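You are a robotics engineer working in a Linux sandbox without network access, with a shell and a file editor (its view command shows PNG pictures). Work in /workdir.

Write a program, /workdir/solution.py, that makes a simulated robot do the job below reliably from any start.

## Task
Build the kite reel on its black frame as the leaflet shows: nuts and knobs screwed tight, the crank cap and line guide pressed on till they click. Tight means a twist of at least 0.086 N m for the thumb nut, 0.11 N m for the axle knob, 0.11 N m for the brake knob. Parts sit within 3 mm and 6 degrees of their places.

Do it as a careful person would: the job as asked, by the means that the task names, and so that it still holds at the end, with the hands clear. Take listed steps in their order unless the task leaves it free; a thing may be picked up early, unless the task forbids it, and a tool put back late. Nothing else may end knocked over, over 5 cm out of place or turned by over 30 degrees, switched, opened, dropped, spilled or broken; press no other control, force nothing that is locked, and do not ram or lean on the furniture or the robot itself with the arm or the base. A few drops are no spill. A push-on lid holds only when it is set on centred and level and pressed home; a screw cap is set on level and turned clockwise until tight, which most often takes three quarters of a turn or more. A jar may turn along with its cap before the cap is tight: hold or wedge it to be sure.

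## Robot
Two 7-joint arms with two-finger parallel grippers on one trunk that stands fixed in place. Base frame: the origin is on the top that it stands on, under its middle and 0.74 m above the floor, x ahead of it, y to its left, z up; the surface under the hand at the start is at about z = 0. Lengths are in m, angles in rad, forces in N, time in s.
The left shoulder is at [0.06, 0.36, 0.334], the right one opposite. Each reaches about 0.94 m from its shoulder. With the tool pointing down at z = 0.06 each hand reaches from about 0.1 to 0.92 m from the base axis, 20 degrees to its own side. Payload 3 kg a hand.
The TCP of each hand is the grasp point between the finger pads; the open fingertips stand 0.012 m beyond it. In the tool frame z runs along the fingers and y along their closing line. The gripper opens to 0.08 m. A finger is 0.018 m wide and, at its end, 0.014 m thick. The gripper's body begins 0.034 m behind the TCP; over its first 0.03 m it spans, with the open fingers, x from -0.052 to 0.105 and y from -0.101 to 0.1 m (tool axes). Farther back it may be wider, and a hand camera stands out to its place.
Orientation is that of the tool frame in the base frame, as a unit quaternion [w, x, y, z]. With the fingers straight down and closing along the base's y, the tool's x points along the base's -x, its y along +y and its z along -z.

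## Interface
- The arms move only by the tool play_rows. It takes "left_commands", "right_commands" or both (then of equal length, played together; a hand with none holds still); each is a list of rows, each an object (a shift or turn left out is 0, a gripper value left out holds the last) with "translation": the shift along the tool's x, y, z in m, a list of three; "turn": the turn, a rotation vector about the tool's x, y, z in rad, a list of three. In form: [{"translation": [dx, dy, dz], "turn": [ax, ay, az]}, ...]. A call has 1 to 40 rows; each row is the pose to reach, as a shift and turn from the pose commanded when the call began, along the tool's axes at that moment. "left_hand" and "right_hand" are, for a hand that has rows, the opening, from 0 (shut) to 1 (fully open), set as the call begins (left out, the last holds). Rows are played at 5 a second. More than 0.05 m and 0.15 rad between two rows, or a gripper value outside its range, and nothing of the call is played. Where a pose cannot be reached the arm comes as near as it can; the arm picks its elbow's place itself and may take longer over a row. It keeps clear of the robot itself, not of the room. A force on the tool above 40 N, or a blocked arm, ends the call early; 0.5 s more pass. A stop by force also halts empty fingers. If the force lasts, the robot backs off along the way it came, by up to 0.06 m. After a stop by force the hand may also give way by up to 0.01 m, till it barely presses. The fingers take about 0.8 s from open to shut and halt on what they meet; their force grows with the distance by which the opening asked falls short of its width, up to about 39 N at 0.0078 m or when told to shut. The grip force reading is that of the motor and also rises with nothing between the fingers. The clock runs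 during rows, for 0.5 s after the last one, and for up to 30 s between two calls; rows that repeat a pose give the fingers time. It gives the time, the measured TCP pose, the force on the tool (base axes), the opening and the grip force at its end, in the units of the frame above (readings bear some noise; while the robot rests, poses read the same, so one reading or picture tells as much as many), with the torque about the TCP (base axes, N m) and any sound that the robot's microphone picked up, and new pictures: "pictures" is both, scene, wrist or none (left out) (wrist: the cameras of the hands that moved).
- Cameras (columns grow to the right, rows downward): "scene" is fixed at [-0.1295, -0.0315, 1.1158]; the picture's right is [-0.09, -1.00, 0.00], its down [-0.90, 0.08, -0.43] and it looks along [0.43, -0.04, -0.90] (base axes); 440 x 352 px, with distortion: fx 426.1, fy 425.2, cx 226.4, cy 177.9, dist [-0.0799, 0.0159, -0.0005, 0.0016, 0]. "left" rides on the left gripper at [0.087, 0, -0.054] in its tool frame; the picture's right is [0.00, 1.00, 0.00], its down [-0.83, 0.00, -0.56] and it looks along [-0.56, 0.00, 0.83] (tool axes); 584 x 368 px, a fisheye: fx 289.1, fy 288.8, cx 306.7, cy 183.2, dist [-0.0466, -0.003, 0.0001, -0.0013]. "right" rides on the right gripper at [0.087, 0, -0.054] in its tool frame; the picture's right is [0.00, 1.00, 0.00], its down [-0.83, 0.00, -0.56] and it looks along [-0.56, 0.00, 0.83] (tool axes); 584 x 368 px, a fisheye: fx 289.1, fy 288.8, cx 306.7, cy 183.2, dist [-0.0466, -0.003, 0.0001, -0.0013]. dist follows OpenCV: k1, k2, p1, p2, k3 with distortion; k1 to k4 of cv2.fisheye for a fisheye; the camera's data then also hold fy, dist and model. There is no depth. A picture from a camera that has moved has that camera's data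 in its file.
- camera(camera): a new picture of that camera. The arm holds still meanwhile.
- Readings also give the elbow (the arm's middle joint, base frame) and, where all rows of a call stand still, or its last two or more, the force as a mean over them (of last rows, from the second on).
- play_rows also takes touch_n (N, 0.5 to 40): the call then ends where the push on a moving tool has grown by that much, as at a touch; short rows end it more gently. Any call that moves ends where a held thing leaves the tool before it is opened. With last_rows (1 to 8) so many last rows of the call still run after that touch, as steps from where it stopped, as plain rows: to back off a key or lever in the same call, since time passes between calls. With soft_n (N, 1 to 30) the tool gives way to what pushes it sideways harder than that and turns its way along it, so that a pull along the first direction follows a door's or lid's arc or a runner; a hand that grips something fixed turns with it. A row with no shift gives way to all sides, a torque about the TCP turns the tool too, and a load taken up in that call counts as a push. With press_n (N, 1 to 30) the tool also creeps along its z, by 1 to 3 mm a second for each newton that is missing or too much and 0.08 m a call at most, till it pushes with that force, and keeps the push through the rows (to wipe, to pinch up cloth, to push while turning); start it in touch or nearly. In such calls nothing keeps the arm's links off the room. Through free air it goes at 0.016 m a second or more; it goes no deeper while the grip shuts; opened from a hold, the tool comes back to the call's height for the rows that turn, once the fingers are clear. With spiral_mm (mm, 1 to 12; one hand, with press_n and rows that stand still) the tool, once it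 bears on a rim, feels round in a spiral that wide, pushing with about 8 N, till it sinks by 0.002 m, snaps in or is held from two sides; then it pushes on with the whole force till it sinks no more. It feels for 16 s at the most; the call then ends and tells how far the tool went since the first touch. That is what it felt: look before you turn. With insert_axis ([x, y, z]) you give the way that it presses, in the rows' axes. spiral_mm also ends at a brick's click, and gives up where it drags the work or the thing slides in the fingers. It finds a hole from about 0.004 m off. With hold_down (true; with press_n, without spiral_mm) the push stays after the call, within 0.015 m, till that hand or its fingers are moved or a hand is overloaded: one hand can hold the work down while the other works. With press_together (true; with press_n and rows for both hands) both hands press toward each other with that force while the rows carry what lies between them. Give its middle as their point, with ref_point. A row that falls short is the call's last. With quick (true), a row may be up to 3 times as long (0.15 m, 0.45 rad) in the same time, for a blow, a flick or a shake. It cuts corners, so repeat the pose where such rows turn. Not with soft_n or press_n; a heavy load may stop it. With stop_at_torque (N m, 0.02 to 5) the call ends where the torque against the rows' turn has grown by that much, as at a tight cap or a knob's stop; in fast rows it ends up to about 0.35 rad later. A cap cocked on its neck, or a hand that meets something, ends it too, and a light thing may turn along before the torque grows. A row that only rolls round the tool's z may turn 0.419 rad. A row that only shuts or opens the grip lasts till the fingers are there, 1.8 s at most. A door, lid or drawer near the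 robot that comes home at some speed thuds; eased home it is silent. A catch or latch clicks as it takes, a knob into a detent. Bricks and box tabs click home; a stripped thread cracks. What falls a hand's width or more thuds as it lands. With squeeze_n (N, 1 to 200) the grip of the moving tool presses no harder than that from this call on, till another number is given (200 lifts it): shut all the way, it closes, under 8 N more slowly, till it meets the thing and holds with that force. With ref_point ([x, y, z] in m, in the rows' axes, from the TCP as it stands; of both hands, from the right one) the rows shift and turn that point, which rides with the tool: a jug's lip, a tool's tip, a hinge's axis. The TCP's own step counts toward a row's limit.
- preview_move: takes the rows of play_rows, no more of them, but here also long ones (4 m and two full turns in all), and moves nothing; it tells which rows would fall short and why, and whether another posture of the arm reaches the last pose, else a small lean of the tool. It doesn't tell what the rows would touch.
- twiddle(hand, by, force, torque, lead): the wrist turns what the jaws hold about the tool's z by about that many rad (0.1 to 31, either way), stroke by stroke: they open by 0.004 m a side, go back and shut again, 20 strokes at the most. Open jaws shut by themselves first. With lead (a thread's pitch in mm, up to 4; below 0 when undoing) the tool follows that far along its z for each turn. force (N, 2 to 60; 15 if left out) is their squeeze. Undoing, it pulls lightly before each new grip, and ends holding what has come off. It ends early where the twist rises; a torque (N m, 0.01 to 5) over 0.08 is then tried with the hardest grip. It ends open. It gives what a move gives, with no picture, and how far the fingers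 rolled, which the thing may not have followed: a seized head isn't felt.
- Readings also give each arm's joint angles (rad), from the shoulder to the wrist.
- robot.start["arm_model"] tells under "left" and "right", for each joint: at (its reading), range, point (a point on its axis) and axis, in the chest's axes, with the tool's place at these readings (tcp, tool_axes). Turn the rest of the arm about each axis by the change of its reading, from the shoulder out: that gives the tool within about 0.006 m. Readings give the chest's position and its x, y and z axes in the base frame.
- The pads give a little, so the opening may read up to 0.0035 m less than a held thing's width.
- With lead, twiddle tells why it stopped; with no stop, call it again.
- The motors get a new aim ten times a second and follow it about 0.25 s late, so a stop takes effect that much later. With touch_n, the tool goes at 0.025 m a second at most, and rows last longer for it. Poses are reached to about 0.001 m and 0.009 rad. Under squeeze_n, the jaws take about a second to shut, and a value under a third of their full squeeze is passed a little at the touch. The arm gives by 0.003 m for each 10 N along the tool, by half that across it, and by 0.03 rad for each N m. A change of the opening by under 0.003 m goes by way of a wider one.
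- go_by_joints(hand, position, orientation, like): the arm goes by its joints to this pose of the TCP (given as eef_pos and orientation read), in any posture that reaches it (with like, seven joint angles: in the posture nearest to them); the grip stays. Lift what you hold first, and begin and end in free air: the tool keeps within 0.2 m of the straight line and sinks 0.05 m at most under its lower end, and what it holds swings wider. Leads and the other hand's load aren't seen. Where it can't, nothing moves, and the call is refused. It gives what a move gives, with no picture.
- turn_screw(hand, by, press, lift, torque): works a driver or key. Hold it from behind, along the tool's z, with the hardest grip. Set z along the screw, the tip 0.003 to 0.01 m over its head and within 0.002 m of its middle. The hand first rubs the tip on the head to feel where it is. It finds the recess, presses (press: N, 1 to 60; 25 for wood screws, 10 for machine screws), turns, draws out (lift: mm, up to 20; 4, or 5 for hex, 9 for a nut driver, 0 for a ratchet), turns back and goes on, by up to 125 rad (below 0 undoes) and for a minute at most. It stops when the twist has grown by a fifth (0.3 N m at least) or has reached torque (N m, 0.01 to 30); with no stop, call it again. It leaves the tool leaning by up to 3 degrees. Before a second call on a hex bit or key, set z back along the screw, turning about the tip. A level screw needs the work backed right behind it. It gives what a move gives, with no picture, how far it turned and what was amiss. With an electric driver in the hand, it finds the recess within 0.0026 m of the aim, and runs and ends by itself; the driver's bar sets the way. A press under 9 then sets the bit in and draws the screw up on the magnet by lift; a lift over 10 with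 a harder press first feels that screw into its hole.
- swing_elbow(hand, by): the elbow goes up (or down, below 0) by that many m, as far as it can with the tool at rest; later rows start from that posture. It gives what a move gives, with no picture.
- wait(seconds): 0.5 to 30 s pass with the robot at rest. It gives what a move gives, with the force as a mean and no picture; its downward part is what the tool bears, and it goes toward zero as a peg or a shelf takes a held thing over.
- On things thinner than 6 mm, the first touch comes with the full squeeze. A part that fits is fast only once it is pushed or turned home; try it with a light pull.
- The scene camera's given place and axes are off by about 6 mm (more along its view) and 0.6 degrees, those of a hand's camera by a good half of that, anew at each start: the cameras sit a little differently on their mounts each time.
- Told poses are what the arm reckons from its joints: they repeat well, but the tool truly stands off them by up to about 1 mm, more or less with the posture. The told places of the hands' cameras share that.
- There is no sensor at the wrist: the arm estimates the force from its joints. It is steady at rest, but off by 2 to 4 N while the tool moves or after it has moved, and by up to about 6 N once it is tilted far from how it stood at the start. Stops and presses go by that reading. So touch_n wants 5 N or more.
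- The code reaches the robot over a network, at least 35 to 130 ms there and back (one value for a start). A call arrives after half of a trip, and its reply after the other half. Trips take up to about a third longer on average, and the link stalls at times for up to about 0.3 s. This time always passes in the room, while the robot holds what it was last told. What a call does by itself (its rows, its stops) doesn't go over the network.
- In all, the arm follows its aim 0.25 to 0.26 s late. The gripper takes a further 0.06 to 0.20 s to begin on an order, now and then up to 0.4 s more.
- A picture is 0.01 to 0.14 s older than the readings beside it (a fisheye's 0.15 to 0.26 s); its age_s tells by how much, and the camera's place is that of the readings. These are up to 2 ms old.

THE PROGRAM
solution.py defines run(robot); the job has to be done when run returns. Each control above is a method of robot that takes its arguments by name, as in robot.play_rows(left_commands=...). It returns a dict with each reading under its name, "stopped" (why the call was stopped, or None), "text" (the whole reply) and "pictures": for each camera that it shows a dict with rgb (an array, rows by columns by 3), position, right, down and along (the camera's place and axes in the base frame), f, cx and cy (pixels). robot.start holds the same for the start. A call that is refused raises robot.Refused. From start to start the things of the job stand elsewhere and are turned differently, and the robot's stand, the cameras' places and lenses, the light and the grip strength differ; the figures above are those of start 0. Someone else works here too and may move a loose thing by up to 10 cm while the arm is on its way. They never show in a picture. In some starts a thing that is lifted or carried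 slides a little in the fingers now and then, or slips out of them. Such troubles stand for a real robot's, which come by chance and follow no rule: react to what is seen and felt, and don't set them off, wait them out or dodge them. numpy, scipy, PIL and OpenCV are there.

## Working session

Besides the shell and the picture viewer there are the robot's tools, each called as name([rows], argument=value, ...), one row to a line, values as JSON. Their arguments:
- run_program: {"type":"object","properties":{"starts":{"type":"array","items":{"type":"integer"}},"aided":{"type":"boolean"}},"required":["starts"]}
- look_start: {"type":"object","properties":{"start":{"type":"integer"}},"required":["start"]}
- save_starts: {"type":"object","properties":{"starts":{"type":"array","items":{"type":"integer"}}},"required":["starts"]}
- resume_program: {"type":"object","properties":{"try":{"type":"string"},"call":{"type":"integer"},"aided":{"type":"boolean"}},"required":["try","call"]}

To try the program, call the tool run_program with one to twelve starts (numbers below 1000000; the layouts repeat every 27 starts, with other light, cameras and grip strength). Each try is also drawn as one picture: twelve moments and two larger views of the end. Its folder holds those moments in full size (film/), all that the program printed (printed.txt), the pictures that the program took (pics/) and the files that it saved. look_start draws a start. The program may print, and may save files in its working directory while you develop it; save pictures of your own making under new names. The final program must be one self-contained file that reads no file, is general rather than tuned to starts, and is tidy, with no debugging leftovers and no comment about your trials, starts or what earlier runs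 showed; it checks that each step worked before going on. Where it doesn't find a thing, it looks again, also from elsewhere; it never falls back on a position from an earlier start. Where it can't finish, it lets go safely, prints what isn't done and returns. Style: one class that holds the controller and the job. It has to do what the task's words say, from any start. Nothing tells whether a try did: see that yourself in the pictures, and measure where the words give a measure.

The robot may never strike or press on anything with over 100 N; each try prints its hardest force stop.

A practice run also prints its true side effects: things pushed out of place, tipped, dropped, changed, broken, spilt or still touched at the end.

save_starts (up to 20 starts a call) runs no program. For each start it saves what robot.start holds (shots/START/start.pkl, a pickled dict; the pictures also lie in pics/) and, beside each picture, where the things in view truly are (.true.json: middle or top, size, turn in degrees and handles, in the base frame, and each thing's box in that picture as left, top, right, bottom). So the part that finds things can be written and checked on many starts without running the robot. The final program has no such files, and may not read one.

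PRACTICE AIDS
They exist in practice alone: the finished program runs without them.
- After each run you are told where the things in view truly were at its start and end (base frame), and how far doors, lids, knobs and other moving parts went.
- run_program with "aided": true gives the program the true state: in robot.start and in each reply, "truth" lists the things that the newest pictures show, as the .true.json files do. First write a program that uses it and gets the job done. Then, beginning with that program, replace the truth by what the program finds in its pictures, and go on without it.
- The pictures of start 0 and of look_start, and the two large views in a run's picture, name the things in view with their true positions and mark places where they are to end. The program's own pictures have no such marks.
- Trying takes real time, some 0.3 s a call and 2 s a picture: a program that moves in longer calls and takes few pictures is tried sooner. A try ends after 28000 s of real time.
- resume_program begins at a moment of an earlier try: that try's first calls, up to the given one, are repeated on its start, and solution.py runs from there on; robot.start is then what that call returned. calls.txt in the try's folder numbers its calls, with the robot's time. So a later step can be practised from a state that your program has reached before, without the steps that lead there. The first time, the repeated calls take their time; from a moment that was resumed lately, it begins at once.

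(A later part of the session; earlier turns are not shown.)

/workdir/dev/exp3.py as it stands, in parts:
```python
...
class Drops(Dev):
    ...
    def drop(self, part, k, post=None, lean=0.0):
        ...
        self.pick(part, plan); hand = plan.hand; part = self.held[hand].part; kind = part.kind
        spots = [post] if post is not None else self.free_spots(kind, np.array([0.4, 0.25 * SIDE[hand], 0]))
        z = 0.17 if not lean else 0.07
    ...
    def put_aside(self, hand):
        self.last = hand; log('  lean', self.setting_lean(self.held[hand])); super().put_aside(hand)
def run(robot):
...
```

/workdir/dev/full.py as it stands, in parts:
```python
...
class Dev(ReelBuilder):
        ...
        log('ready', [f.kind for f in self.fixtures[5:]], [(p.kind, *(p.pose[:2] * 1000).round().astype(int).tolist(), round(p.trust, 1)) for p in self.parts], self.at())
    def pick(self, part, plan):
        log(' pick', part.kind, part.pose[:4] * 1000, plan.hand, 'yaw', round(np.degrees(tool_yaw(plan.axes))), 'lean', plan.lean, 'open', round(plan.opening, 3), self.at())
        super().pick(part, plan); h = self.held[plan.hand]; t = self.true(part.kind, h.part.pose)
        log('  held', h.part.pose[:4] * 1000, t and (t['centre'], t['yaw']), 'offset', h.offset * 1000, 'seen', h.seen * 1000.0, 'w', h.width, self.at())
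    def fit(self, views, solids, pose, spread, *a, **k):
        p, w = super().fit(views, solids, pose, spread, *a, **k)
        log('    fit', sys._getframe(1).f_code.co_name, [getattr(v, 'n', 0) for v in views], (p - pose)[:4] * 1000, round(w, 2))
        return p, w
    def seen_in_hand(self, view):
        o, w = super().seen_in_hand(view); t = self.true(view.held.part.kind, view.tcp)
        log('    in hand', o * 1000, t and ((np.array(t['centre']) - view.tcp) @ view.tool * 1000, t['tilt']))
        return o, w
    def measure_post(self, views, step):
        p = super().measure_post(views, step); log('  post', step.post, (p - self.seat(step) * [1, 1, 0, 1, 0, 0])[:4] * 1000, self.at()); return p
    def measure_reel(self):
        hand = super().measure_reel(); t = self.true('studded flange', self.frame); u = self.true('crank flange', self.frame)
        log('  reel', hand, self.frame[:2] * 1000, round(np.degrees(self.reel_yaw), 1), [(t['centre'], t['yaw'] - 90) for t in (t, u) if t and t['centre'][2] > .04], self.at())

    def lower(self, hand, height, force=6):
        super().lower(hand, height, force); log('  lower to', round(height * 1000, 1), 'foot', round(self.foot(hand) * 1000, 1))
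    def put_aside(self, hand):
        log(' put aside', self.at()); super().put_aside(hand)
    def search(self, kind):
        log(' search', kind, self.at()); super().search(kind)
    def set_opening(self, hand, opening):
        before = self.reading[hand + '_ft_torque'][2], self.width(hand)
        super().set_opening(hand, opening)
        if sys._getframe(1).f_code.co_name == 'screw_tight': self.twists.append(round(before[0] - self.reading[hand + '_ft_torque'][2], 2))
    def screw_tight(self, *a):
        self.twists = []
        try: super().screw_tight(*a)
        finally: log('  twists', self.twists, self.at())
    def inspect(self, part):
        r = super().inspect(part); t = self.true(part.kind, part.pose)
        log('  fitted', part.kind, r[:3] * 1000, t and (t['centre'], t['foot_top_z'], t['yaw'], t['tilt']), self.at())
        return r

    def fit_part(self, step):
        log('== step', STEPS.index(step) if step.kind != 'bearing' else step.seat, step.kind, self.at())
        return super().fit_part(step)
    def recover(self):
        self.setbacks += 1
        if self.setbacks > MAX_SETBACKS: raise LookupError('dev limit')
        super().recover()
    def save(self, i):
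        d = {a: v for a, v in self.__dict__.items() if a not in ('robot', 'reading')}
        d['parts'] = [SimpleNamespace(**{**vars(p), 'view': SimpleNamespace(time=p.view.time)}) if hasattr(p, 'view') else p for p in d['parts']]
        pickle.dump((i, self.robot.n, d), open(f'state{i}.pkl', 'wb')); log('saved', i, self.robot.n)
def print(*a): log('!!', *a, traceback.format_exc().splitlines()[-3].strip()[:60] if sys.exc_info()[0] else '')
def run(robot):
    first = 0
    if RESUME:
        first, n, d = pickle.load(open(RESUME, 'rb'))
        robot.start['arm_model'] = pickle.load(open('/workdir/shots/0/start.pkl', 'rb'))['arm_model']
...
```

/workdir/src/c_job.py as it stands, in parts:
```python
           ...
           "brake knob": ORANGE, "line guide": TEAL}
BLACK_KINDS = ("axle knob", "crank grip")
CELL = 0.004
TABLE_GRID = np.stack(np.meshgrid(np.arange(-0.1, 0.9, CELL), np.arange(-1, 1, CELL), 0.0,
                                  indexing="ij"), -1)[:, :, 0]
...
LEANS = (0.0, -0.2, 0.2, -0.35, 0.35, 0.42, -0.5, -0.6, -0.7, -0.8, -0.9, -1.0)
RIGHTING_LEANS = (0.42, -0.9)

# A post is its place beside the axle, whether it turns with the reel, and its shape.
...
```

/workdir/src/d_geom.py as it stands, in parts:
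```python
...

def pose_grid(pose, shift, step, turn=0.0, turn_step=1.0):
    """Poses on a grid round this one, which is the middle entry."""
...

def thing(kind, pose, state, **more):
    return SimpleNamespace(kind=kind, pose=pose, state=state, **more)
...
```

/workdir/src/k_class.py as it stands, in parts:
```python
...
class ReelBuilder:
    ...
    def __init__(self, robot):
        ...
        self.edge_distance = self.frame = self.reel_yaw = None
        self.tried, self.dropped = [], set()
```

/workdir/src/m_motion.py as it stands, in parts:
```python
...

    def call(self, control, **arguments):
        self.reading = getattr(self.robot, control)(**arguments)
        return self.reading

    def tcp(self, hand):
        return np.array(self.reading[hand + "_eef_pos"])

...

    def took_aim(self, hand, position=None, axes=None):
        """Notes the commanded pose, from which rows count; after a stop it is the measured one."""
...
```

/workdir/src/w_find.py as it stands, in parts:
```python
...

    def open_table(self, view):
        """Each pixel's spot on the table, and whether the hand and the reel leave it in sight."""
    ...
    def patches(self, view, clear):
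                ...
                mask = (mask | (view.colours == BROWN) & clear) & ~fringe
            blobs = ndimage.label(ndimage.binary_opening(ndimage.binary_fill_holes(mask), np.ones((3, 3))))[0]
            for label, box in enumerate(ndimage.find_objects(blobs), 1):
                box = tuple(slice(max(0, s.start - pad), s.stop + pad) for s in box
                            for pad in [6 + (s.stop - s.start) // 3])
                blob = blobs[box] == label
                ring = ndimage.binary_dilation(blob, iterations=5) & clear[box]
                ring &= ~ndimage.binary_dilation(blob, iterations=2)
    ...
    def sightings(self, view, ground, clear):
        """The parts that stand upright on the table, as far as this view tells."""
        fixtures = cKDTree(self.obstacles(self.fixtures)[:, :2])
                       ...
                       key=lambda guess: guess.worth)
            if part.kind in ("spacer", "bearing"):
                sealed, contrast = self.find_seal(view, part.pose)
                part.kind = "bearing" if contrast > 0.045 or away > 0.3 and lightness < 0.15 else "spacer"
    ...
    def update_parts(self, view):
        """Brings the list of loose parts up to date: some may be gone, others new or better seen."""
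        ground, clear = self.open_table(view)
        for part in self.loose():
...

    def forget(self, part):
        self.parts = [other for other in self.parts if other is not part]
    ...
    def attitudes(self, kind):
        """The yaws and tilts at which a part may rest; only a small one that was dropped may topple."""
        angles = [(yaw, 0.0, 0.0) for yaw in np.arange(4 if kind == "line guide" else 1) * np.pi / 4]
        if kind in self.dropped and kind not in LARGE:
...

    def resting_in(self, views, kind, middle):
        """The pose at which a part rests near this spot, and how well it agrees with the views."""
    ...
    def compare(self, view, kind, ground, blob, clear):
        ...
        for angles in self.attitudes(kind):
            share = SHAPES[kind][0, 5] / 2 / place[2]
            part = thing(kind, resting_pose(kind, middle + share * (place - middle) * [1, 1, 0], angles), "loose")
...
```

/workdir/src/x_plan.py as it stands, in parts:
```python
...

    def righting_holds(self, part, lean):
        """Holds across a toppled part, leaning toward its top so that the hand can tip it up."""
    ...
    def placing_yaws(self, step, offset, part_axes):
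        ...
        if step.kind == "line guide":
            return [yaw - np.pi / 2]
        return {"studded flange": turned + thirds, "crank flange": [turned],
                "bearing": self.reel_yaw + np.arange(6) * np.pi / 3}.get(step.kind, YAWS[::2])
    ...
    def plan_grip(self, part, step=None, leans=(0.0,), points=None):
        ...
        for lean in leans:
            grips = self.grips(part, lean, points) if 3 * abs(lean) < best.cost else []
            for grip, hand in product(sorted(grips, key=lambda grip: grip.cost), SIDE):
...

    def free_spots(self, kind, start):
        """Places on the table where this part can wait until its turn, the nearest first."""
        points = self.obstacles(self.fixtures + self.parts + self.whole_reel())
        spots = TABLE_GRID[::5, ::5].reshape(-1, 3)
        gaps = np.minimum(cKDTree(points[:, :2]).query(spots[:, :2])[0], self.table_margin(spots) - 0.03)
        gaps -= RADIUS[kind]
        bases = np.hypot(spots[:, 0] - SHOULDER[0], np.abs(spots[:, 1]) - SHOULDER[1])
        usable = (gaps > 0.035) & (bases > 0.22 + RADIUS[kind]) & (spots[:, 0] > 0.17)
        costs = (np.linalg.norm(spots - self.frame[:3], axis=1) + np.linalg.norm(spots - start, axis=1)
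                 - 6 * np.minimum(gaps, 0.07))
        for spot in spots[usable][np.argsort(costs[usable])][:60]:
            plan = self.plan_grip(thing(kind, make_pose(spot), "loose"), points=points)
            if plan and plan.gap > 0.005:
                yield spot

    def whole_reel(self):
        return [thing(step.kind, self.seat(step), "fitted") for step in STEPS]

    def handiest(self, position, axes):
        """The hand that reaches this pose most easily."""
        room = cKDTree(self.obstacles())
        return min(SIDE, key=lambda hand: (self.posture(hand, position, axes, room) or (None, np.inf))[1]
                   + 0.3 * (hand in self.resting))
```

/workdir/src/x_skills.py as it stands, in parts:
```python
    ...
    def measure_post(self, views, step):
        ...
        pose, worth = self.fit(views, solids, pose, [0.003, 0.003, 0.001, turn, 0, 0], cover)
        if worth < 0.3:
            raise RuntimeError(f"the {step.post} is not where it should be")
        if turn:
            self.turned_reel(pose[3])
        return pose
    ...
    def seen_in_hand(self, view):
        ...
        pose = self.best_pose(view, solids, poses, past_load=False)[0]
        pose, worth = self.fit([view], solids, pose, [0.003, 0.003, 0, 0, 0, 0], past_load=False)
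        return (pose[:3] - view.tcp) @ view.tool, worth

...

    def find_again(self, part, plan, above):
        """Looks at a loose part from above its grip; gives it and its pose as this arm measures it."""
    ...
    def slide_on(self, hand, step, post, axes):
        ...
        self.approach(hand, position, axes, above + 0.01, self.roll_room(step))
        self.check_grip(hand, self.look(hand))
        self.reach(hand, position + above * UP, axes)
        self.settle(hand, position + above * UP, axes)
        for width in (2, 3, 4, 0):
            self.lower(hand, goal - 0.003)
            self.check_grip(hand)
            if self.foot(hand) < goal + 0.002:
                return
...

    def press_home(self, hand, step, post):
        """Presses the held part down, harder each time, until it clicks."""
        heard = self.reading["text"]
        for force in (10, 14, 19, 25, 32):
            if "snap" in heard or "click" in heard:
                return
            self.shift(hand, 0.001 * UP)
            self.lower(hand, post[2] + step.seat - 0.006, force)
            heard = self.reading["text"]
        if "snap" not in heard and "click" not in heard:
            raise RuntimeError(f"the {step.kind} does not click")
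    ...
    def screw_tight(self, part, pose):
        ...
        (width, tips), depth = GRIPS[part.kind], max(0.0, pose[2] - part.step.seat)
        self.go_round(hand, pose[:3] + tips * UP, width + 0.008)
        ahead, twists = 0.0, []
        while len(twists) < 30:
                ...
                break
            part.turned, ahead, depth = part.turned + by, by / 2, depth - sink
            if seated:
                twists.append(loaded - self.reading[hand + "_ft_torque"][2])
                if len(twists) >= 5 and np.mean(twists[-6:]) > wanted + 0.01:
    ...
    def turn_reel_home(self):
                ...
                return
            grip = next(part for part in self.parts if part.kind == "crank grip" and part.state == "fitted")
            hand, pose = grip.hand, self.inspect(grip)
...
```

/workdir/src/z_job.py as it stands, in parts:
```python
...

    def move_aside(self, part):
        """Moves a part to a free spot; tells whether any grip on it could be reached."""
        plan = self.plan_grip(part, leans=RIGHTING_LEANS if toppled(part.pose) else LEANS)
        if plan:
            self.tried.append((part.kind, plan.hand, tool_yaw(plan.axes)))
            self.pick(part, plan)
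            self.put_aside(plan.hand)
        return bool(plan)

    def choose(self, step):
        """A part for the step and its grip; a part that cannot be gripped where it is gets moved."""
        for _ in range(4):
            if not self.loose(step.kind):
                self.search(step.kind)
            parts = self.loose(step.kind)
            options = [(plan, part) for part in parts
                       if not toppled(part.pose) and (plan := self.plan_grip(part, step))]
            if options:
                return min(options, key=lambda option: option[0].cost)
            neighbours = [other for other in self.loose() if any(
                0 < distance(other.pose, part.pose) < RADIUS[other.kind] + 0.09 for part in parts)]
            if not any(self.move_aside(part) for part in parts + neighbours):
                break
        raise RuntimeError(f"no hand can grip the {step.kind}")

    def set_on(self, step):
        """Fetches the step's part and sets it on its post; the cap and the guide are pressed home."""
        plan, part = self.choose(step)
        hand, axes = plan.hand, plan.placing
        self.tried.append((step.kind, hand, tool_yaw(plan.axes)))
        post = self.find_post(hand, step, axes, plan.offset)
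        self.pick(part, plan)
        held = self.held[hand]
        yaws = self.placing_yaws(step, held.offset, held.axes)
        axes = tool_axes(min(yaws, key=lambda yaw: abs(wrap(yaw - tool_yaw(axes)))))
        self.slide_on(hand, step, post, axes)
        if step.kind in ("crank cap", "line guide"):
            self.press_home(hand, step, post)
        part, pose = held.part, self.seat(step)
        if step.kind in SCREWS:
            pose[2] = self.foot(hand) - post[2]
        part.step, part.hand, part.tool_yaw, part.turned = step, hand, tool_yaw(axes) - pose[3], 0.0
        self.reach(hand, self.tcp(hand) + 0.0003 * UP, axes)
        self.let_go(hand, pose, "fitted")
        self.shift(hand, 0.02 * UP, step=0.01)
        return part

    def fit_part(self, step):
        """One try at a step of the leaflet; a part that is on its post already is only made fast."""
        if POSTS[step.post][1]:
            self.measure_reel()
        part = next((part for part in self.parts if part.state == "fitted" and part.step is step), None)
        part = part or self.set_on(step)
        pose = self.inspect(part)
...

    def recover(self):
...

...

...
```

```bash
cd /workdir/tools; grep -h "fit pick\|fit find_again" ../runs/02[789]*/log.txt ../runs/030_start{14,15,24}/log.txt | awk '{print $NF}' | sort -n | awk '{a[NR]=$1} END{for(i=1;i<=14;i++)printf a[i]" "; print "n="NR}'; grep -h "fit measure_reel" ../runs/02[789]*/log.txt ../runs/030*/log.txt | awk '{print $NF}' | sort -n | head -5 | tr '\n' ' '; grep -h "fit measure_post" ../runs/02[789]*/log.txt ../runs/030*/log.txt | awk '{print $NF}' | sort -n | head -8 | tr '\n' ' '
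cat > _a.py <<'E'
from ed import *
# ---- geometry helpers
sub('d_geom','''def pose_grid(''','''def floor_of(part):
    return part.pose[2] - part_depth(part.kind, pose_axes(part.pose))


def fallen(part):
    """Whether a loose part does not stand upright on the table."""
    return toppled(part.pose) or floor_of(part) > 0.01


def pose_grid(''')
sub('d_geom','''def thing(''','''def blobs_in(mask, least):
    """The mask's blobs that are at least so many pixels thick, each with a roomy box round it."""
    solid = ndimage.binary_opening(ndimage.binary_fill_holes(mask), np.ones((least, least)))
    labels = ndimage.label(solid)[0]
    for label, box in enumerate(ndimage.find_objects(labels), 1):
        pads = [6 + (span.stop - span.start) // 3 for span in box]
        box = tuple(slice(max(0, span.start - pad), span.stop + pad) for span, pad in zip(box, pads))
        yield box, labels[box] == label


def thing(''')
sub('c_job','RIGHTING_LEANS = (0.42, -0.9)','RIGHTING_LEANS = (0.42, -0.9)\nPRESSED = ("crank cap", "line guide")')
sub('k_class','self.tried, self.dropped = [], set()','self.tried, self.dropped, self.surveys, self.clicked = [], set(), 0, False')
# ---- motion
rdef('m_motion','call','''
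    def call(self, control, **arguments):
        self.reading = getattr(self.robot, control)(**arguments)
        self.clicked |= "snap" in self.reading["text"] or "click" in self.reading["text"]
        return self.reading
''')
rdef('m_motion','took_aim','''
    def after_move(self, hand, position=None, axes=None):
        """Notes the commanded pose, from which rows count, and makes sure that no load was lost."""
        if position is None or np.linalg.norm(position - self.tcp(hand)) > 0.015:
            position, axes = self.tcp(hand), self.tool(hand)
        self.aim[hand], held = (position, axes), self.held[hand]
        if held and self.width(hand) < held.width - 0.003:
            self.held[hand] = None
            self.forget(held.part)
            self.dropped.add(held.part.kind)
            raise RuntimeError(f"the {held.part.kind} slipped out of the fingers")
''')
for f in ('m_motion','x_skills'):
    t=open(f'/workdir/src/{f}.py').read().replace('took_aim','after_move'); open(f'/workdir/src/{f}.py','w').write(t)
# ---- finding
rdef('w_find','open_table','''
    def open_floor(self, view, height=0.0):
        """Each pixel's spot at this height, and whether the hand and the reel leave it in sight."""
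        rows, columns = view.colours.shape
        ground = self.on_plane(view, np.dstack(np.meshgrid(np.arange(columns), np.arange(rows))), height)
        coarse = ground[1::3, 1::3]
        clear = self.in_sight(view, coarse)
        for item in self.fixtures + self.fitted():
            if item.kind != "leaflet":
                clear[clear] = ~self.covers(view, coarse[clear], item, 0.002)
        return ground, cv2.resize(clear.astype(np.uint8), (columns, rows), None, 0, 0, 0) > 0
''')
sub('w_find','self.open_table(view)','self.open_floor(view)')
sub('w_find','''            blobs = ndimage.label(ndimage.binary_opening(ndimage.binary_fill_holes(mask), np.ones((3, 3))))[0]
            for label, box in enumerate(ndimage.find_objects(blobs), 1):
                box = tuple(slice(max(0, s.start - pad), s.stop + pad) for s in box
                            for pad in [6 + (s.stop - s.start) // 3])
                blob = blobs[box] == label
''','''            for box, blob in blobs_in(mask, 3):
''')
sub('w_find','"""The parts that stand upright on the table, as far as this view tells."""','"""The parts that rest on the table, as far as this view tells."""')
sub('w_find','''            if part.kind in ("spacer", "bearing"):
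''','''            if part.kind in ("spacer", "bearing") and not toppled(part.pose):
''')
sub('w_find','''    def forget(self''','''    def fitted(self, kind=None):
        return [part for part in self.parts if part.state == "fitted" and kind in (None, part.kind)]

    def missing(self, kind):
        return sum(part.kind == kind for part in self.parts) < sum(step.kind == kind for step in STEPS)

    def forget(self''')
sub('w_find','angles = [(yaw, 0.0, 0.0) for yaw in np.arange(4 if kind == "line guide" else 1) * np.pi / 4]','angles = [(yaw, 0.0, 0.0) for yaw in np.arange(8 if kind == "line guide" else 1) * np.pi / 8]')
rdef('w_find','resting_in','''
    def resting_in(self, views, kind, spot):
        """The pose at which a part rests near this spot, and how well it agrees with the views."""
        solids, fits = SHAPES[kind], []
        for angles in self.attitudes(kind):
            poses = pose_grid(resting_pose(kind, spot, angles), 0.005, 0.001)
            pose = self.best_pose(views[0], solids, poses)[0]
            pose = self.fit(views, solids, pose, [0.003, 0.003, 0.001, 0.2, 0, 0])[0]
            worth = np.mean([self.fit([view], solids, pose, [0.001, 0.001, 0, 0, 0, 0], reach=2.0)[1]
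                             for view in views])
            holes = self.hole_score(views, kind, pose) if kind in BLIND_HOLED else 0.0
            fits.append((worth + 0.6 * holes, resting_pose(kind, spot, angles), pose, worth))
        _, rest, pose, worth = max(fits, key=lambda found: found[0])
        return np.r_[pose[:2], rest[2], pose[3:]], worth
''')
sub('w_find','share = SHAPES[kind][0, 5] / 2 / place[2]','share = SHAPES[kind][0, 5] / 2 / (place[2] - middle[2])')
# ---- planning
rdef('x_plan','holds','''
    @staticmethod
    def holds(part, lean):
        """The tool's axes, its place from the part's foot, the width there and a cost, for each hold."""
        width, tips = GRIPS[part.kind]
        ways = {"studded flange": [(part.pose[3] + k * np.pi / 3, width) for k in range(6)],
                "line guide": [(part.pose[3] + k * np.pi / 2, width / (2 - k % 2)) for k in range(4)],
                }.get(part.kind, [(yaw, width) for yaw in YAWS])
        sine, cosine = abs(np.sin(lean)), np.cos(lean)
        corner, depth = FINGERTIP * sine - 0.009 * cosine, FINGERTIP * cosine + 0.009 * sine
        height = max(tips + (depth if lean else FINGERTIP), hand_depth(tool_axes(0.0, lean)) + 0.002)
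        highest = max(tips + 0.004, HEIGHT[part.kind] - 0.002)
        sides = (-1, 1) if part.kind == "spool" else (0,)
        for (yaw, width), side, beyond in product(ways, sides, (0.001, 0.005) if lean else (0.0,)):
            axes, ahead = tool_axes(yaw, lean), max(corner, 0.0) + beyond
            if height - depth + (ahead - corner) * sine / cosine <= highest:
                reach = side * SPOOL_WALL * axes[:, 1] + height * UP - np.sign(lean) * ahead * heading(yaw)
                yield axes, reach, width, 3 * abs(lean) + 150 * beyond
''')
rdef('x_plan','righting_holds','''
    @staticmethod
    def toppled_holds(part, lean):
        """Holds on a toppled part; those that lean toward its top let the hand tip it up."""
        own, length = pose_axes(part.pose), HEIGHT[part.kind]
        along, across = np.arctan2(own[1, 2], own[0, 2]), GRIPS[part.kind][0] / (1 + abs(own[2, 0]))
        if own[2, 2] < -0.7:
            ways = [(yaw, 2 * RADIUS[part.kind], 0.37) for yaw in part.pose[3] + np.pi / 2
                    + (np.array([0, np.pi]) if part.kind == "line guide" else YAWS)]
        elif lean:
            ways = [(along + np.pi * (lean > 0), across, 0.63)]
        else:
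            ways = [(along + k * np.pi / 2, length if k % 2 else across, 0.5) for k in range(4)]
        for yaw, width, share in ways:
            axes, waist = tool_axes(yaw, lean), share * length * own[:, 2]
            lack = (hand_depth(axes) + (0.0015 if lean else 0.003)
                    - waist[2] - part_depth(part.kind, own))
            yield axes, waist - axes[:, 2] * max(0.004, lack / np.cos(lean)), width, 2.5 * (not lean)
''')
rdef('x_plan','grips','''
    def grips(self, part, lean, points, limit):
        """The ways of closing the fingers on the part that keep the hand off these points."""
        if "flange" in part.kind:
            pins = top_points(SHAPES[part.kind][3:]) @ pose_axes(part.pose).T
            points = np.vstack([points, part.pose[:3] + pins])
        holds = self.toppled_holds if toppled(part.pose) else self.holds
        for axes, reach, width, cost in (hold for hold in holds(part, lean) if hold[3] < limit):
            for opening in (width + 0.014, width + 0.007):
                gap = self.hand_gap(part.pose[:3] + reach, axes, opening, points)
                if gap > 0.008 or gap > 0.0025 and opening < width + 0.01:
                    yield SimpleNamespace(
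                        axes=axes, reach=reach, width=width, opening=opening, gap=gap, lean=lean,
                        offset=-reach @ axes, part_axes=axes.T @ pose_axes(part.pose),
                        cost=cost + 0.1 * abs(wrap(tool_yaw(axes))) + 100 * max(0.012 - gap, 0)
                        + 30 * (width + 0.014 - opening))
                    break
''')
sub('x_plan','grips = self.grips(part, lean, points) if 3 * abs(lean) < best.cost else []','grips = self.grips(part, lean, points, best.cost)')
sub('x_plan','            return [yaw - np.pi / 2]\n','            return [yaw - np.pi / 2] if abs(wrap(turned - yaw, np.pi)) > 1 else []\n')
rdef('x_plan','free_spots','''
    def free_spots(self, kind, start):
        """Places on the table where this part can wait until its turn, the nearest first."""
        points = self.obstacles(self.fixtures + self.parts + self.whole_reel())
        spots = TABLE_GRID[::5, ::5].reshape(-1, 3)
        gaps = np.minimum(cKDTree(points[:, :2]).query(spots[:, :2])[0], self.table_margin(spots) - 0.03)
        gaps -= RADIUS[kind]
        bases = np.hypot(spots[:, 0] - SHOULDER[0], np.abs(spots[:, 1]) - SHOULDER[1])
        usable = (gaps > 0.035) & (bases > 0.22 + RADIUS[kind]) & (spots[:, 0] > 0.17)
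        costs = (np.linalg.norm(spots - self.frame[:3], axis=1) + np.linalg.norm(spots - start, axis=1)
                 - 6 * np.minimum(gaps, 0.07))
        chosen = []
        for spot in spots[usable][np.argsort(costs[usable])]:
            if len(chosen) < 40 and all(distance(spot, other) > 0.035 for other in chosen):
                chosen.append(spot)
        return chosen

    def easy_to_grip(self, kind, pose):
        """Whether a part at this pose could be taken, or tipped up, even beside the whole reel."""
        plan = self.plan_grip(thing(kind, pose, "loose"), None, RIGHTING_LEANS if toppled(pose) else (0.0,),
                              self.obstacles(self.fixtures + self.parts + self.whole_reel()))
        return bool(plan) and plan.gap > 0.005
''')
# ---- skills
rdef('x_skills','measure_reel','''
    def measure_reel(self):
        """Finds the axle and the reel's heading from above; gives the view."""
        position, axes = self.frame[:3] + [0.03, 0, 0.16], tool_axes(0.0)
        hand = self.handiest(position, axes)
        self.approach(hand, position, axes, 0.0)
        view, pose = self.look(hand), make_pose(self.frame[:3] * [1, 1, 0], self.reel_yaw)
        solids = np.vstack([SHAPES["axle"], self.cover(pose)])
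        radii = np.hypot(solids[:, 0], solids[:, 1])
        half = np.pi if radii.max() > STUD_RADIUS + 0.01 else np.pi / 3
        pose = max((self.best_pose(view, solids[radii > 0.01],
                                   pose_grid(pose + [0, 0, 0, turn, 0, 0], 0.002, 0.001, 0.03, 0.015),
                                   [solids[radii < 0.01]])
                    for turn in np.arange(-half, half, 0.075)), key=lambda found: found[1])[0]
        pose, worth = self.fit([view], solids, pose, [0.002, 0.002, 0.0005, 0.05, 0, 0])
        if worth < 0.3:
            raise RuntimeError("the reel does not look as it should")
        self.frame[:2] = pose[:2]
        self.turned_reel(pose[3])
        return view
''')
rdef('x_skills','check_grip','''
    def check_grip(self, hand):
        """Looks whether the held part still sits in the fingers as it was gripped."""
        held = self.held[hand]
        slide = np.linalg.norm(self.seen_in_hand(self.look(hand)) - held.seen)
        if slide > (0.0022 if held.part.kind in LARGE else 0.0032):
            raise RuntimeError(f"the {held.part.kind} slid in the fingers")
''')
sub('x_skills','''        pose, worth = self.fit([view], solids, pose, [0.003, 0.003, 0, 0, 0, 0], past_load=False)
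        return (pose[:3] - view.tcp) @ view.tool, worth''','''        pose = self.fit([view], solids, pose, [0.003, 0.003, 0, 0, 0, 0], past_load=False)[0]
        return (pose[:3] - view.tcp) @ view.tool''')
rdef('x_skills','find_again','''
    def examine(self, part):
        """Looks at a part that may have fallen from three sides, to tell how it rests."""
        spot, views = np.r_[middle_of(part)[:2], floor_of(part)], []
        for hand in sorted(SIDE, key=lambda hand: -SIDE[hand] * spot[1]):
            for yaw in np.array([0, 2, -2, 1, -1, 3]) * np.pi / 3:
                axes, places = tool_axes(yaw), (spot + height * UP for height in (0.07, 0.11, 0.16))
                if len(views) < 3 and any(
                        self.hand_gap(place, axes, FULL_OPENING, self.obstacles()) > 0.015
                        and self.travel(hand, place, axes) for place in places):
                    self.set_opening(hand, FULL_OPENING)
                    views.append(self.look(hand))
                    self.update_parts(views[-1])
        if not views:
            raise RuntimeError(f"no camera gets near the {part.kind}")
        for found in self.loose(part.kind):
            if distance(middle_of(found), spot) < 0.02 and found.trust < np.inf:
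                found.pose, worth = self.resting_in(views, part.kind, np.r_[middle_of(found)[:2], spot[2]])
                found.trust, found.view = np.inf, views[0]
                if part.kind in LARGE:
                    self.find_yaw(views[0], found)
                if worth < 0.25:
                    self.forget(found)

    def find_again(self, part, plan, above):
        """Looks at a loose part from above its grip; gives it and its pose as this arm measures it."""
        kind, position = part.kind, part.pose[:3] + plan.reach
        self.set_opening(plan.hand, plan.opening)
        self.approach(plan.hand, position, plan.axes, above + 0.06)
        views = self.two_views(plan.hand, position + above * UP, plan.axes, plan.opening)
        for view in views:
            self.update_parts(view)
        found = next((other for other in self.loose(kind) if distance(other.pose, part.pose) < 0.012), None)
        if not found or toppled(found.pose) != toppled(part.pose):
            raise RuntimeError(f"the {kind} is no longer where it was")
        pose = np.r_[found.pose[:3], part.pose[3:]]
        if kind in SYMMETRY:
            pose[3] += wrap(found.pose[3] - pose[3], SYMMETRY[kind])
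        turn = 0.1 * (kind in SYMMETRY or abs(pose_axes(pose)[2, 2]) < 0.7)
        pose = self.best_pose(views[0], SHAPES[kind], pose_grid(pose, 0.004, 0.001, 2 * turn, 0.04))[0]
        pose, worth = self.fit(views, SHAPES[kind], pose, [0.003, 0.003, 0.001, turn, 0, 0])
        if worth < (0.45 if found.trust < np.inf else 0.2):
            found.trust = 0.0
            self.dropped.add(kind)
            raise RuntimeError(f"the {kind} does not look as it should")
        found.pose[[0, 1, 3]] = pose[[0, 1, 3]]
        return found, pose
''')
rdef('x_skills','pick','''
    def pick(self, part, plan):
        """Finds the part again from close by, grips it as planned and lifts it."""
        hand, kind, planned = plan.hand, part.kind, part.pose[3]
        self.tried.append((kind, hand, tool_yaw(plan.axes)))
        top = (TOPS[kind] @ pose_axes(part.pose).T)[:, 2].max()
        above = max(top + 0.03 - plan.reach[2], 0.025)
        part, pose = self.find_again(part, plan, above)
        turn = rot(2, pose[3] - planned)
        axes, position = turn @ plan.axes, pose[:3] + turn @ plan.reach
        if (abs(pose[3] - planned) > 0.3
                or self.hand_gap(position, axes, plan.opening, self.obstacles(without=part)) < 0.0012):
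            raise RuntimeError(f"the {kind} needs another grip")
        self.reach(hand, position + above * UP, axes)
        self.settle(hand, position + above * UP, axes)
        self.shift(hand, -above * UP, step=0.02, touch_n=10)
        part.trust = min(part.trust, 1.0)
        if np.linalg.norm(self.tcp(hand) - position) > 0.003:
            raise RuntimeError(f"the fingers did not get down round the {kind}")
        self.shut(hand, 25 if kind == "line guide" else 200)
        misfit = self.width(hand) - plan.width
        if self.width(hand) < 0.004 or not (fallen(part) or -0.005 < misfit < 0.002):
            raise RuntimeError(f"the fingers did not close on the {kind}")
        offset = (pose[:3] - self.tcp(hand)) @ self.tool(hand)
        offset[1], part.state = plan.offset[1], "held"
        held = self.held[hand] = SimpleNamespace(
            part=part, offset=offset, axes=self.tool(hand).T @ pose_axes(pose), width=self.width(hand),
            yaw=tool_yaw(axes), lean=plan.lean)
        if plan.placing is not None:
            held.seen = self.seen_in_hand(self.look(hand))
        self.shift(hand, 0.02 * UP, step=0.005)
        self.shift(hand, (TRAVEL_HEIGHT - self.aim[hand][0][2]) * UP, step=0.02)
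''')
rdef('x_skills','setting_lean','''
    @staticmethod
    def setting(held):
        """The tool's lean and height for setting the held part down, and how far it may then sink.

        A toppled part is tipped up by a quarter turn, or by as much of it as the table allows.
        """
        wanted = held.lean - np.sign(held.lean) * np.pi / 2 * toppled(held.part.pose)
        for lean in np.linspace(wanted, held.lean, 40):
            axes = tool_axes(0.0, lean)
            height = part_depth(held.part.kind, axes @ held.axes) - (axes @ held.offset)[2]
            if hand_depth(axes) < height + 0.0025:
                break
        return lean, max(height, hand_depth(axes) + 0.001), 0.004 * (lean == wanted)
''')
rdef('x_skills','put_aside','''
    def put_aside(self, hand):
        """Sets the held part down on a free spot of the table where it is easy to take again."""
        held = self.held[hand]
        kind, (lean, height, sink) = held.part.kind, self.setting(held)
        tilts = held.part.pose[4:] * (lean == held.lean)
        self.rise(hand, TRAVEL_HEIGHT)
        yaws = sorted(YAWS[::2], key=lambda yaw: abs(wrap(yaw - tool_yaw(self.tool(hand)))))
        for spot, yaw in product(self.free_spots(kind, self.tcp(hand) * [1, 1, 0]), yaws):
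            axes = tool_axes(yaw, lean)
            position = np.r_[(spot - axes @ held.offset)[:2], height]
            pose = resting_pose(kind, spot, np.r_[held.part.pose[3] + yaw - held.yaw, tilts])

            def roomy():
                points = self.obstacles()
                return (np.linalg.norm(points[:, :2] - spot[:2], axis=1).min() > RADIUS[kind] + 0.025
                        and self.hand_gap(position, axes, held.width + 0.02, points) > 0.01)

            if not (roomy() and self.posture(hand, position, axes, cKDTree(self.obstacles()))
                    and self.easy_to_grip(kind, pose) and self.travel(hand, position, axes, 0.07)):
                continue
            self.update_parts(self.look(hand))
            if roomy() and self.move(hand, position + 0.015 * UP):
                self.move(hand, position - sink * UP, step=0.003, rest=2, touch_n=6)
                if toppled(held.part.pose):
                    self.dropped.add(kind)
                held.part.trust = 0.0
                self.let_go(hand, pose, "loose")
                self.shift(hand, 0.05 * UP, step=0.01)
                self.update_parts(self.look(hand))
                return
        raise RuntimeError(f"there is no room to set the {kind} down")
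''')
sub('x_skills','        self.check_grip(hand, self.look(hand))\n','        self.check_grip(hand)\n')
sub('x_skills','''            self.lower(hand, goal - 0.003)
            self.check_grip(hand)
''','''            self.lower(hand, goal - 0.003)
''')
rdef('x_skills','press_home','''
    def press_home(self, hand, step, post):
        """Presses the held part down, harder each time, until it clicks."""
        for force in (10, 14, 19, 25, 32):
            if not self.clicked:
                self.shift(hand, 0.001 * UP)
                self.lower(hand, post[2] + step.seat - 0.006, force)
        if not self.clicked:
            raise RuntimeError(f"the {step.kind} does not click")
''')
sub('x_skills','''        self.go_round(hand, pose[:3] + tips * UP, width + 0.008)
        ahead, twists''','''        left_to_turn = 2 * np.pi * (depth - 0.0015) / pitch
        part.turned = float(np.clip(THREAD_TURN - left_to_turn, 0.0, part.turned))
        self.go_round(hand, pose[:3] + tips * UP, width + 0.008)
        ahead, twists''')
sub('x_skills','''        if worth < 0.3:
            self.forget(part)
            raise RuntimeError(f"the {part.kind} is not on its {step.post}")
''','''        if worth < 0.42 or self.colour_share(views[0], part.kind, pose) < 0.5:
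            self.forget(part)
            self.dropped.add(part.kind)
            raise RuntimeError(f"the {part.kind} is not on its {step.post}")
''')
sub('x_skills','''    def inspect(self, part):''','''    def colour_share(self, view, kind, pose):
        """How much of the top of a part at this pose has that part's colour."""
        pixels = self.project(view, pose[:3] + top_points(SHAPES[kind][:1]) @ pose_axes(pose).T)
        columns, rows = np.clip(pixels.round().astype(int), 0, np.array(view.colours.shape[::-1]) - 1).T
        return np.mean(view.colours[rows, columns] == COLOURS[kind])

    def inspect(self, part):''')
sub('x_skills','grip = next(part for part in self.parts if part.kind == "crank grip" and part.state == "fitted")','grip = self.fitted("crank grip")[0]')
# ---- the job
rdef('z_job','survey','''
    def survey(self):
        """Views of the whole table, taken by each hand on its own side, each time from new places."""
        views, shift = [], (0.0, 0.06, -0.06, 0.03, -0.03)[self.surveys % 5]
        self.surveys += 1
        for hand, (x, y, yaw) in product(SIDE, SURVEY):
            position = np.array([x - shift, (y + shift) * SIDE[hand], SURVEY_HEIGHT])
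            if self.travel(hand, position, tool_axes(yaw + 10 * shift)):
                views.append(self.look(hand))
        return views
''')
rdef('z_job','search','''
    def search_reel(self, kind):
        """Looks for a dropped part on the reel's uppermost flange."""
        floor = max(part.pose[2] + 0.004 for part in self.fitted() if "flange" in part.kind)
        view = self.measure_reel()
        ground, clear = self.open_floor(view, floor + 0.003)
        clear &= np.linalg.norm(ground[..., :2] - self.frame[:2], axis=-1) < RADIUS["crank flange"] - 0.002
        mask = np.isin(view.colours, (GREY, BROWN) if COLOURS[kind] == GREY else COLOURS[kind]) & clear
        guesses = [self.compare(view, kind, ground[box], blob, clear[box]) for box, blob in blobs_in(mask, 7)]
        part = max(guesses, key=lambda guess: guess.worth, default=None)
        if part and part.worth > 0.4:
            part.pose[2] -= 0.003
            part.trust, part.view = 1.0, view
            self.parts.append(part)

    def search(self, kind):
        """Looks for a missing part: on the reel, among those that resemble it, all over the table."""
        if kind in self.dropped and kind not in LARGE and self.fitted("studded flange"):
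            self.search_reel(kind)
        for part in self.loose():
            if (self.missing(kind) and COLOURS[part.kind] == COLOURS[kind] and part.kind != kind
                    and part.kind not in LARGE and part.trust < 2):
                for hand, yaw in product(sorted(SIDE, key=lambda hand: -SIDE[hand] * part.pose[1]), YAWS[::3]):
                    if self.travel(hand, part.pose[:3] + 0.14 * UP - 0.03 * heading(yaw), tool_axes(yaw)):
                        self.update_parts(self.look(hand))
                        break
        for _ in range(4):
            if self.missing(kind):
                for view in self.survey():
                    self.update_parts(view)
            if not self.missing(kind):
                return
            self.dropped.add(kind)
        raise LookupError(f"a {kind} is nowhere to be found")
''')
rdef('z_job','move_aside','''
    def move_aside(self, part):
        """Moves a part to a free spot; tells whether any grip on it could be reached."""
        plan = self.plan_grip(part, leans=(*RIGHTING_LEANS, 0.0) if toppled(part.pose) else LEANS)
        if plan:
            self.pick(part, plan)
            self.put_aside(plan.hand)
        return bool(plan)

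    def bring_out(self, parts):
        """Moves one of these parts to a free spot, or else a neighbour that may be in the way."""
        neighbours = [other for other in self.loose() if any(
            0 < distance(other.pose, part.pose) < RADIUS[other.kind] + 0.09 for part in parts)]
        if not any(self.move_aside(part) for part in parts + neighbours):
            raise RuntimeError(f"no hand can grip the {parts[0].kind}")

    def tidy_up(self):
        """Finds what was dropped, and stands it upright on the table again."""
        for _ in range(30):
            if not self.dropped:
                return
            kind = min(self.dropped)
            unseen = [part for part in self.loose(kind) if part.trust < np.inf]
            if self.missing(kind):
                self.search(kind)
            elif unseen:
                self.examine(unseen[0])
            elif down := [part for part in self.loose(kind) if fallen(part)]:
                self.bring_out(down)
            else:
                self.dropped.remove(kind)
        raise RuntimeError(f"the {kind} does not stay upright")
''')
rdef('z_job','choose','''
    def choose(self, step):
        """A part for the step and its grip; a part that cannot be gripped where it is gets moved."""
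        for _ in range(4):
            if not self.loose(step.kind):
                self.search(step.kind)
            self.tidy_up()
            parts = self.loose(step.kind)
            options = [(plan, part) for part in parts if (plan := self.plan_grip(part, step))]
            if options:
                return min(options, key=lambda option: option[0].cost)
            self.bring_out(parts)
        raise RuntimeError(f"the {step.kind} stays out of reach")
''')
rdef('z_job','set_on','''
    def set_on(self, step):
        """Fetches the step's part and sets it on its post; the cap and the guide are pressed home."""
        plan, part = self.choose(step)
        hand, axes = plan.hand, plan.placing
        self.tried.append((step.kind, hand, np.nan))
        post = self.find_post(hand, step, axes, plan.offset)
        self.pick(part, plan)
        held, self.clicked = self.held[hand], False
        yaws = self.placing_yaws(step, held.offset, held.axes)
        axes = tool_axes(min(yaws, key=lambda yaw: abs(wrap(yaw - tool_yaw(axes)))))
        part, pose = held.part, self.seat(step)
        part.step, part.hand, part.tool_yaw, part.turned = step, hand, tool_yaw(axes) - pose[3], 0.0
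        if step.kind in SCREWS:
            pose[2] = step.let_go
        try:
            self.slide_on(hand, step, post, axes)
            if step.kind in PRESSED:
                self.press_home(hand, step, post)
            self.reach(hand, self.tcp(hand) + 0.0003 * UP, axes)
        except RuntimeError:
            if self.held[hand] or distance(self.tcp(hand) + axes @ held.offset, post) > 0.01:
                raise
            part.pose, part.state = pose, "fitted"
            self.parts.append(part)
        else:
            self.let_go(hand, pose, "fitted")
        part.loosely = step.kind in PRESSED and not self.clicked
        self.shift(hand, 0.02 * UP, step=0.01)
        return part
''')
rdef('z_job','fit_part','''
    def fit_part(self, step):
        """One try at a step of the leaflet; a part that is on its post already is only made fast."""
        self.tidy_up()
        if POSTS[step.post][1]:
            self.measure_reel()
        part = next((part for part in self.fitted() if part.step is step), None) or self.set_on(step)
        pose = self.inspect(part)
        if step.kind == "bearing":
            self.seat_bearing(part.hand, step, pose)
        elif step.kind in SCREWS:
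            part.pose[2] = (part.pose[2] + step.seat) / 2
            self.screw_tight(part, pose)
            part.pose[2] = step.seat
            if self.inspect(part)[2] > step.seat + 0.003:
                raise RuntimeError(f"the {step.kind} is not screwed down")
        elif part.loosely or pose[2] > step.seat + 0.003:
            part.pose, part.state, part.trust = pose, "loose", np.inf
            self.dropped.add(step.kind)
            raise RuntimeError(f"the {step.kind} is not down on its seat")
''')
rdef('z_job','recover','''
    def recover(self):
        """After a setback: lifts the hands clear, sets down what they hold, and looks round."""
        for hand in SIDE:
            if self.held[hand]:
                self.shift(hand, 0.04 * UP, step=0.005)
                self.put_aside(hand)
            elif hand not in self.resting:
                self.set_opening(hand, self.width(hand) + 0.008)
                self.rise(hand, TRAVEL_HEIGHT)
                if self.dropped:
                    self.update_parts(self.look(hand))
''')
rdef('z_job','persist','''
    def persist(self, action, *arguments):
        """Tries an action again and again while it meets setbacks."""
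        self.tried = []
        for attempt in range(15):
            try:
                if attempt:
                    self.recover()
                return action(*arguments)
            except (RuntimeError, ValueError, self.robot.Refused) as setback:
                reason = str(setback)
                print(f"Trying again: {reason}.")
        raise LookupError(reason)
''')
sub('z_job','''        for _ in range(6):
            for part in self.loose():
                last''','''        for _ in range(6):
            self.tidy_up()
            for part in self.loose():
                last''')
rdef('z_job','build','''
    def clear_away(self):
        """Takes both hands, empty, to their rest."""
        self.recover()
        for hand in SIDE:
            self.park(hand)

    def build(self):
        """Does the whole job, or as much of it as can be done."""
        to_do = list(STEPS)
        try:
            self.persist(self.get_ready)
            self.persist(self.make_room)
            for step in STEPS:
                self.persist(self.fit_part, step)
                to_do.pop(0)
                if step.kind in PRESSED:
                    self.persist(self.turn_reel_home)
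            print("The reel is built.")
        except LookupError as reason:
            left = ", ".join(step.kind for step in to_do) or "turning the crank to its place"
            print(f"Giving up: {reason}. Not done: {left}.")
        try:
            self.persist(self.clear_away)
        except LookupError as reason:
            print(f"The hands are not at their rest: {reason}.")


def run(robot):
    ReelBuilder(robot).build()
''')
E
python3 _a.py; cat build.py; grep -n "check_grip\|tried.append" ../src/*.py
```

```text
0.47 0.57 0.57 0.58 0.61 0.62 0.63 0.64 0.64 0.64 0.65 0.65 0.65 0.65 n=268
0.23 0.35 0.52 0.54 0.54 0.23 0.42 0.42 0.43 0.44 0.5 0.51 0.51 import sys
S=lambda n:open('/workdir/src/'+n+'.py').read()
ORDER=['a_head','b_shapes','c_robot','d_geom','e_kin','c_job','k_class','m_motion','v_vision','w_find','x_plan','x_skills','z_job']
def text(): 
    import os
    return ''.join(S(n) for n in ORDER if os.path.exists('/workdir/src/'+n+'.py'))
if __name__=='__main__':
    t=text()
    for n in sys.argv[1:]: t+='\n\n'+open('/workdir/dev/'+n+'.py').read()
    compile(t,'s','exec'); open('/workdir/solution.py','w').write(t); print(len(t.splitlines()),'lines')
../src/x_skills.py:94:    def check_grip(self, hand):
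../src/x_skills.py:153:        self.tried.append((kind, hand, tool_yaw(plan.axes)))
../src/x_skills.py:256:        self.check_grip(hand)
../src/z_job.py:152:        self.tried.append((step.kind, hand, np.nan))
```

```bash
cd /workdir/runs; grep -H -A1 "fit measure_reel.* 0\.[23][0-9]*$\|fit measure_post.* 0\.[234][0-9]*$" 02[789]*/log.txt 030*/log.txt | cut -c1-210
cd ../tools; cat > _a.py <<'E'
from ed import *
sub('w_find','''            if part.kind in ("spacer", "bearing") and not toppled(part.pose):
                sealed, contrast = self.find_seal(view, part.pose)
                part.kind = "bearing" if contrast > 0.045 or away > 0.3 and lightness < 0.15 else "spacer"
                part.pose = sealed if contrast > 0.1 else part.pose
''','''            if part.kind in ("spacer", "bearing"):
                sealed, contrast = self.find_seal(view, make_pose(middle_of(part) * [1, 1, 0]))
                if contrast > 0.1:
                    part.kind, part.pose = "bearing", sealed
                elif not toppled(part.pose):
                    part.kind = "bearing" if contrast > 0.045 or away > 0.3 and lightness < 0.15 else "spacer"
''')
rdef('w_find','resting_in','''
    def resting_in(self, views, kinds, spot):
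        """The kind and pose of the part that rests near this spot, and how well they fit the views."""
        fits = []
        for kind, angles in ((kind, angles) for kind in kinds for angles in self.attitudes(kind)):
            solids, rest = SHAPES[kind], resting_pose(kind, spot, angles)
            pose = self.best_pose(views[0], solids, pose_grid(rest, 0.005, 0.001))[0]
            pose = self.fit(views, solids, pose, [0.003, 0.003, 0.001, 0.2, 0, 0])[0]
            worth = np.mean([self.fit([view], solids, pose, [0.001, 0.001, 0, 0, 0, 0], reach=2.0)[1]
                             for view in views])
            holes = self.hole_score(views, kind, pose) if kind in BLIND_HOLED else 0.0
            fits.append((worth + 0.6 * holes, kind, np.r_[pose[:2], rest[2], pose[3:]], worth))
        return max(fits, key=lambda found: found[0])[1:]
''')
sub('x_skills','''                found.pose, worth = self.resting_in(views, part.kind, np.r_[middle_of(found)[:2], spot[2]])
''','''                kinds = next((kinds for kinds in LOOK_ALIKE if part.kind in kinds), [part.kind])
                found.kind, found.pose, worth = self.resting_in(views, kinds, np.r_[middle_of(found)[:2], spot[2]])
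''')
sub('c_job','BLACK_KINDS = ("axle knob", "crank grip")\n','BLACK_KINDS = ("axle knob", "crank grip")\nLOOK_ALIKE = (BLACK_KINDS, ("spacer", "bearing"))\n')
sub('x_skills','''        if worth < 0.42 or self.colour_share(views[0], part.kind, pose) < 0.5:
''','''        coloured = part.kind in LARGE or self.colour_share(views[0], part.kind, pose) > 0.5
        if not (part.fast or worth > 0.42 and coloured):
''')
sub('x_skills','''            part.turned, ahead, depth = part.turned + by, by / 2, depth - sink
''','''            part.turned, ahead, depth = part.turned + by, by / 2, depth - sink
            part.fast = part.turned > 2 * np.pi
''')
sub('z_job','        part.loosely = step.kind in PRESSED and not self.clicked\n','        part.fast = step.kind in PRESSED and self.clicked\n')
sub('z_job','        elif part.loosely or pose[2] > step.seat + 0.003:','        elif not part.fast and (step.kind in PRESSED or pose[2] > step.seat + 0.003):')
sub('z_job','''            raise RuntimeError(f"the {step.kind} is not down on its seat")
''','''            raise RuntimeError(f"the {step.kind} is not down on its seat")
        part.fast = True
''')
sub('z_job','''                self.set_opening(hand, self.width(hand) + 0.008)
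''','''                if self.reading[hand + "_finger_force"] > 2:
                    self.set_opening(hand, self.width(hand) + 0.008)
''')
t=open('att.py').read()
t=t[:t.index('            F=b.resting_in')]+'''            kinds=next((k for k in LOOK_ALIKE if kind in k),[kind])
            k,p,w=b.resting_in([V[n],V[m]],kinds,(c+rng.normal(0,.0015,3))*[1,1,0])
            cls='up' if not toppled(p) else 'inv' if p[4]>3 else 'lie'
            ok=k==kind and cls==('up' if t['tilt']<30 or t['tilt']>150 and kind in('bearing','crank grip') else 'inv' if t['tilt']>150 else 'lie')
            print(*(('ok',kind[-5:],round(w,2)) if ok else ('\\nBAD',n,m,kind,t['tilt'],t['yaw'],k,cls,round(w,2),'\\n')),end='; ')
'''
open('att.py','w').write(t)
E
python3 _a.py; OMP_NUM_THREADS=1 python3 att.py 030_start14 030_start24 030_start15 028_start11
```

```text
028_start0/log.txt:    fit measure_post [1599, 1603] [ 0.13  0.14 -0.17  0.  ] 0.42
028_start0/log.txt-  post pin [ 1.13 -0.86 -0.17  0.  ] #1603 t2322 r2424
--
028_start0/log.txt:    fit measure_reel [1788] [-0.76  0.04  1.39  1.64] 0.35
028_start0/log.txt-  reel left [335.14 -61.24] 175.2 [([0.335, -0.06, 0.06], -186.0), ([0.335, -0.061, 0.091], -185.0)] #1788 t2562 r2784
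--
028_start0/log.txt:    fit measure_reel [1855] [-0.31 -0.01 -0.12  0.87] 0.23
028_start0/log.txt-  reel left [332.83 -62.25] 179.2 [([0.327, -0.06, 0.06], -180.0), ([0.32, -0.062, 0.09], -180.0)] #1855 t2648 r2905
028_start0/log.txt:    fit measure_post [1866, 1870] [ 0.61 -0.32  0.07  0.  ] 0.23
028_start0/log.txt-!! Trying again: the pin is not where it should be. File "solution.py", line 1085, in measure_post
--
028_start11/log.txt:    fit measure_post [1422, 1426] [ 0.18 -0.3   0.53  0.  ] 0.44
028_start11/log.txt-  post axle [-5.82  5.7   0.53  0.  ] #1426 t2090 r2168
--
028_start15/log.txt:    fit measure_post [1433, 1437] [ 0.24 -0.37 -0.62  0.  ] 0.43
028_start15/log.txt-  post pin [ 0.24  0.63 -0.62  0.  ] #1437 t1970 r2138
--
028_start24/log.txt:    fit measure_post [1411, 1415] [-0.77 -0.34  0.05  0.  ] 0.42
028_start24/log.txt-  post pin [-0.77  0.66  0.05  0.  ] #1415 t2038 r2229
ok b nut 0.75; ok b nut 0.79; ok aring 0.76; ok k cap 0.91; ok k cap 0.95; ok  knob 0.67; ok  knob 0.81; ok  knob 0.69; ok  knob 0.72; ok guide 0.84; ok aring 0.76; ok  grip 0.96; ok  grip 0.96; ok  grip 0.98; ok guide 0.71; ok  grip 0.95; ok  grip 0.96; ok  grip 0.97; ok  grip 0.97; ok b nut 0.82; ok guide 0.77; ok guide 0.81; ok pacer 0.9; ok b nut 0.72; ok  knob 0.81; ok k cap 0.96; ok  grip 0.8; ok k cap 0.94; ok guide 0.72; ok  knob 0.7; ok aring 0.8; ok  knob 0.7; ok  knob 0.72; ok pacer 0.9; ok  knob 0.8; 
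BAD 169 173 spacer 0 -81.0 bearing lie 0.55 
; ok  grip 0.97; ok aring 0.7; ok aring 0.72; ok guide 0.87; ok b nut 0.73; ok b nut 0.69; ok b nut 0.64; ok k cap 0.93; ok  knob 0.66; ok guide 0.84; ok pacer 0.91; 
BAD 197 201 spacer 0 23.0 spacer lie 0.49 
; ok aring 0.76; ok aring 0.73; ok  knob 0.76; ok b nut 0.68; ok b nut 0.73; ok  knob 0.69; ok  knob 0.69; ok  grip 0.93; ok k cap 0.94; ok k cap 0.94; ok  knob 0.67; ok guide 0.8; 
```

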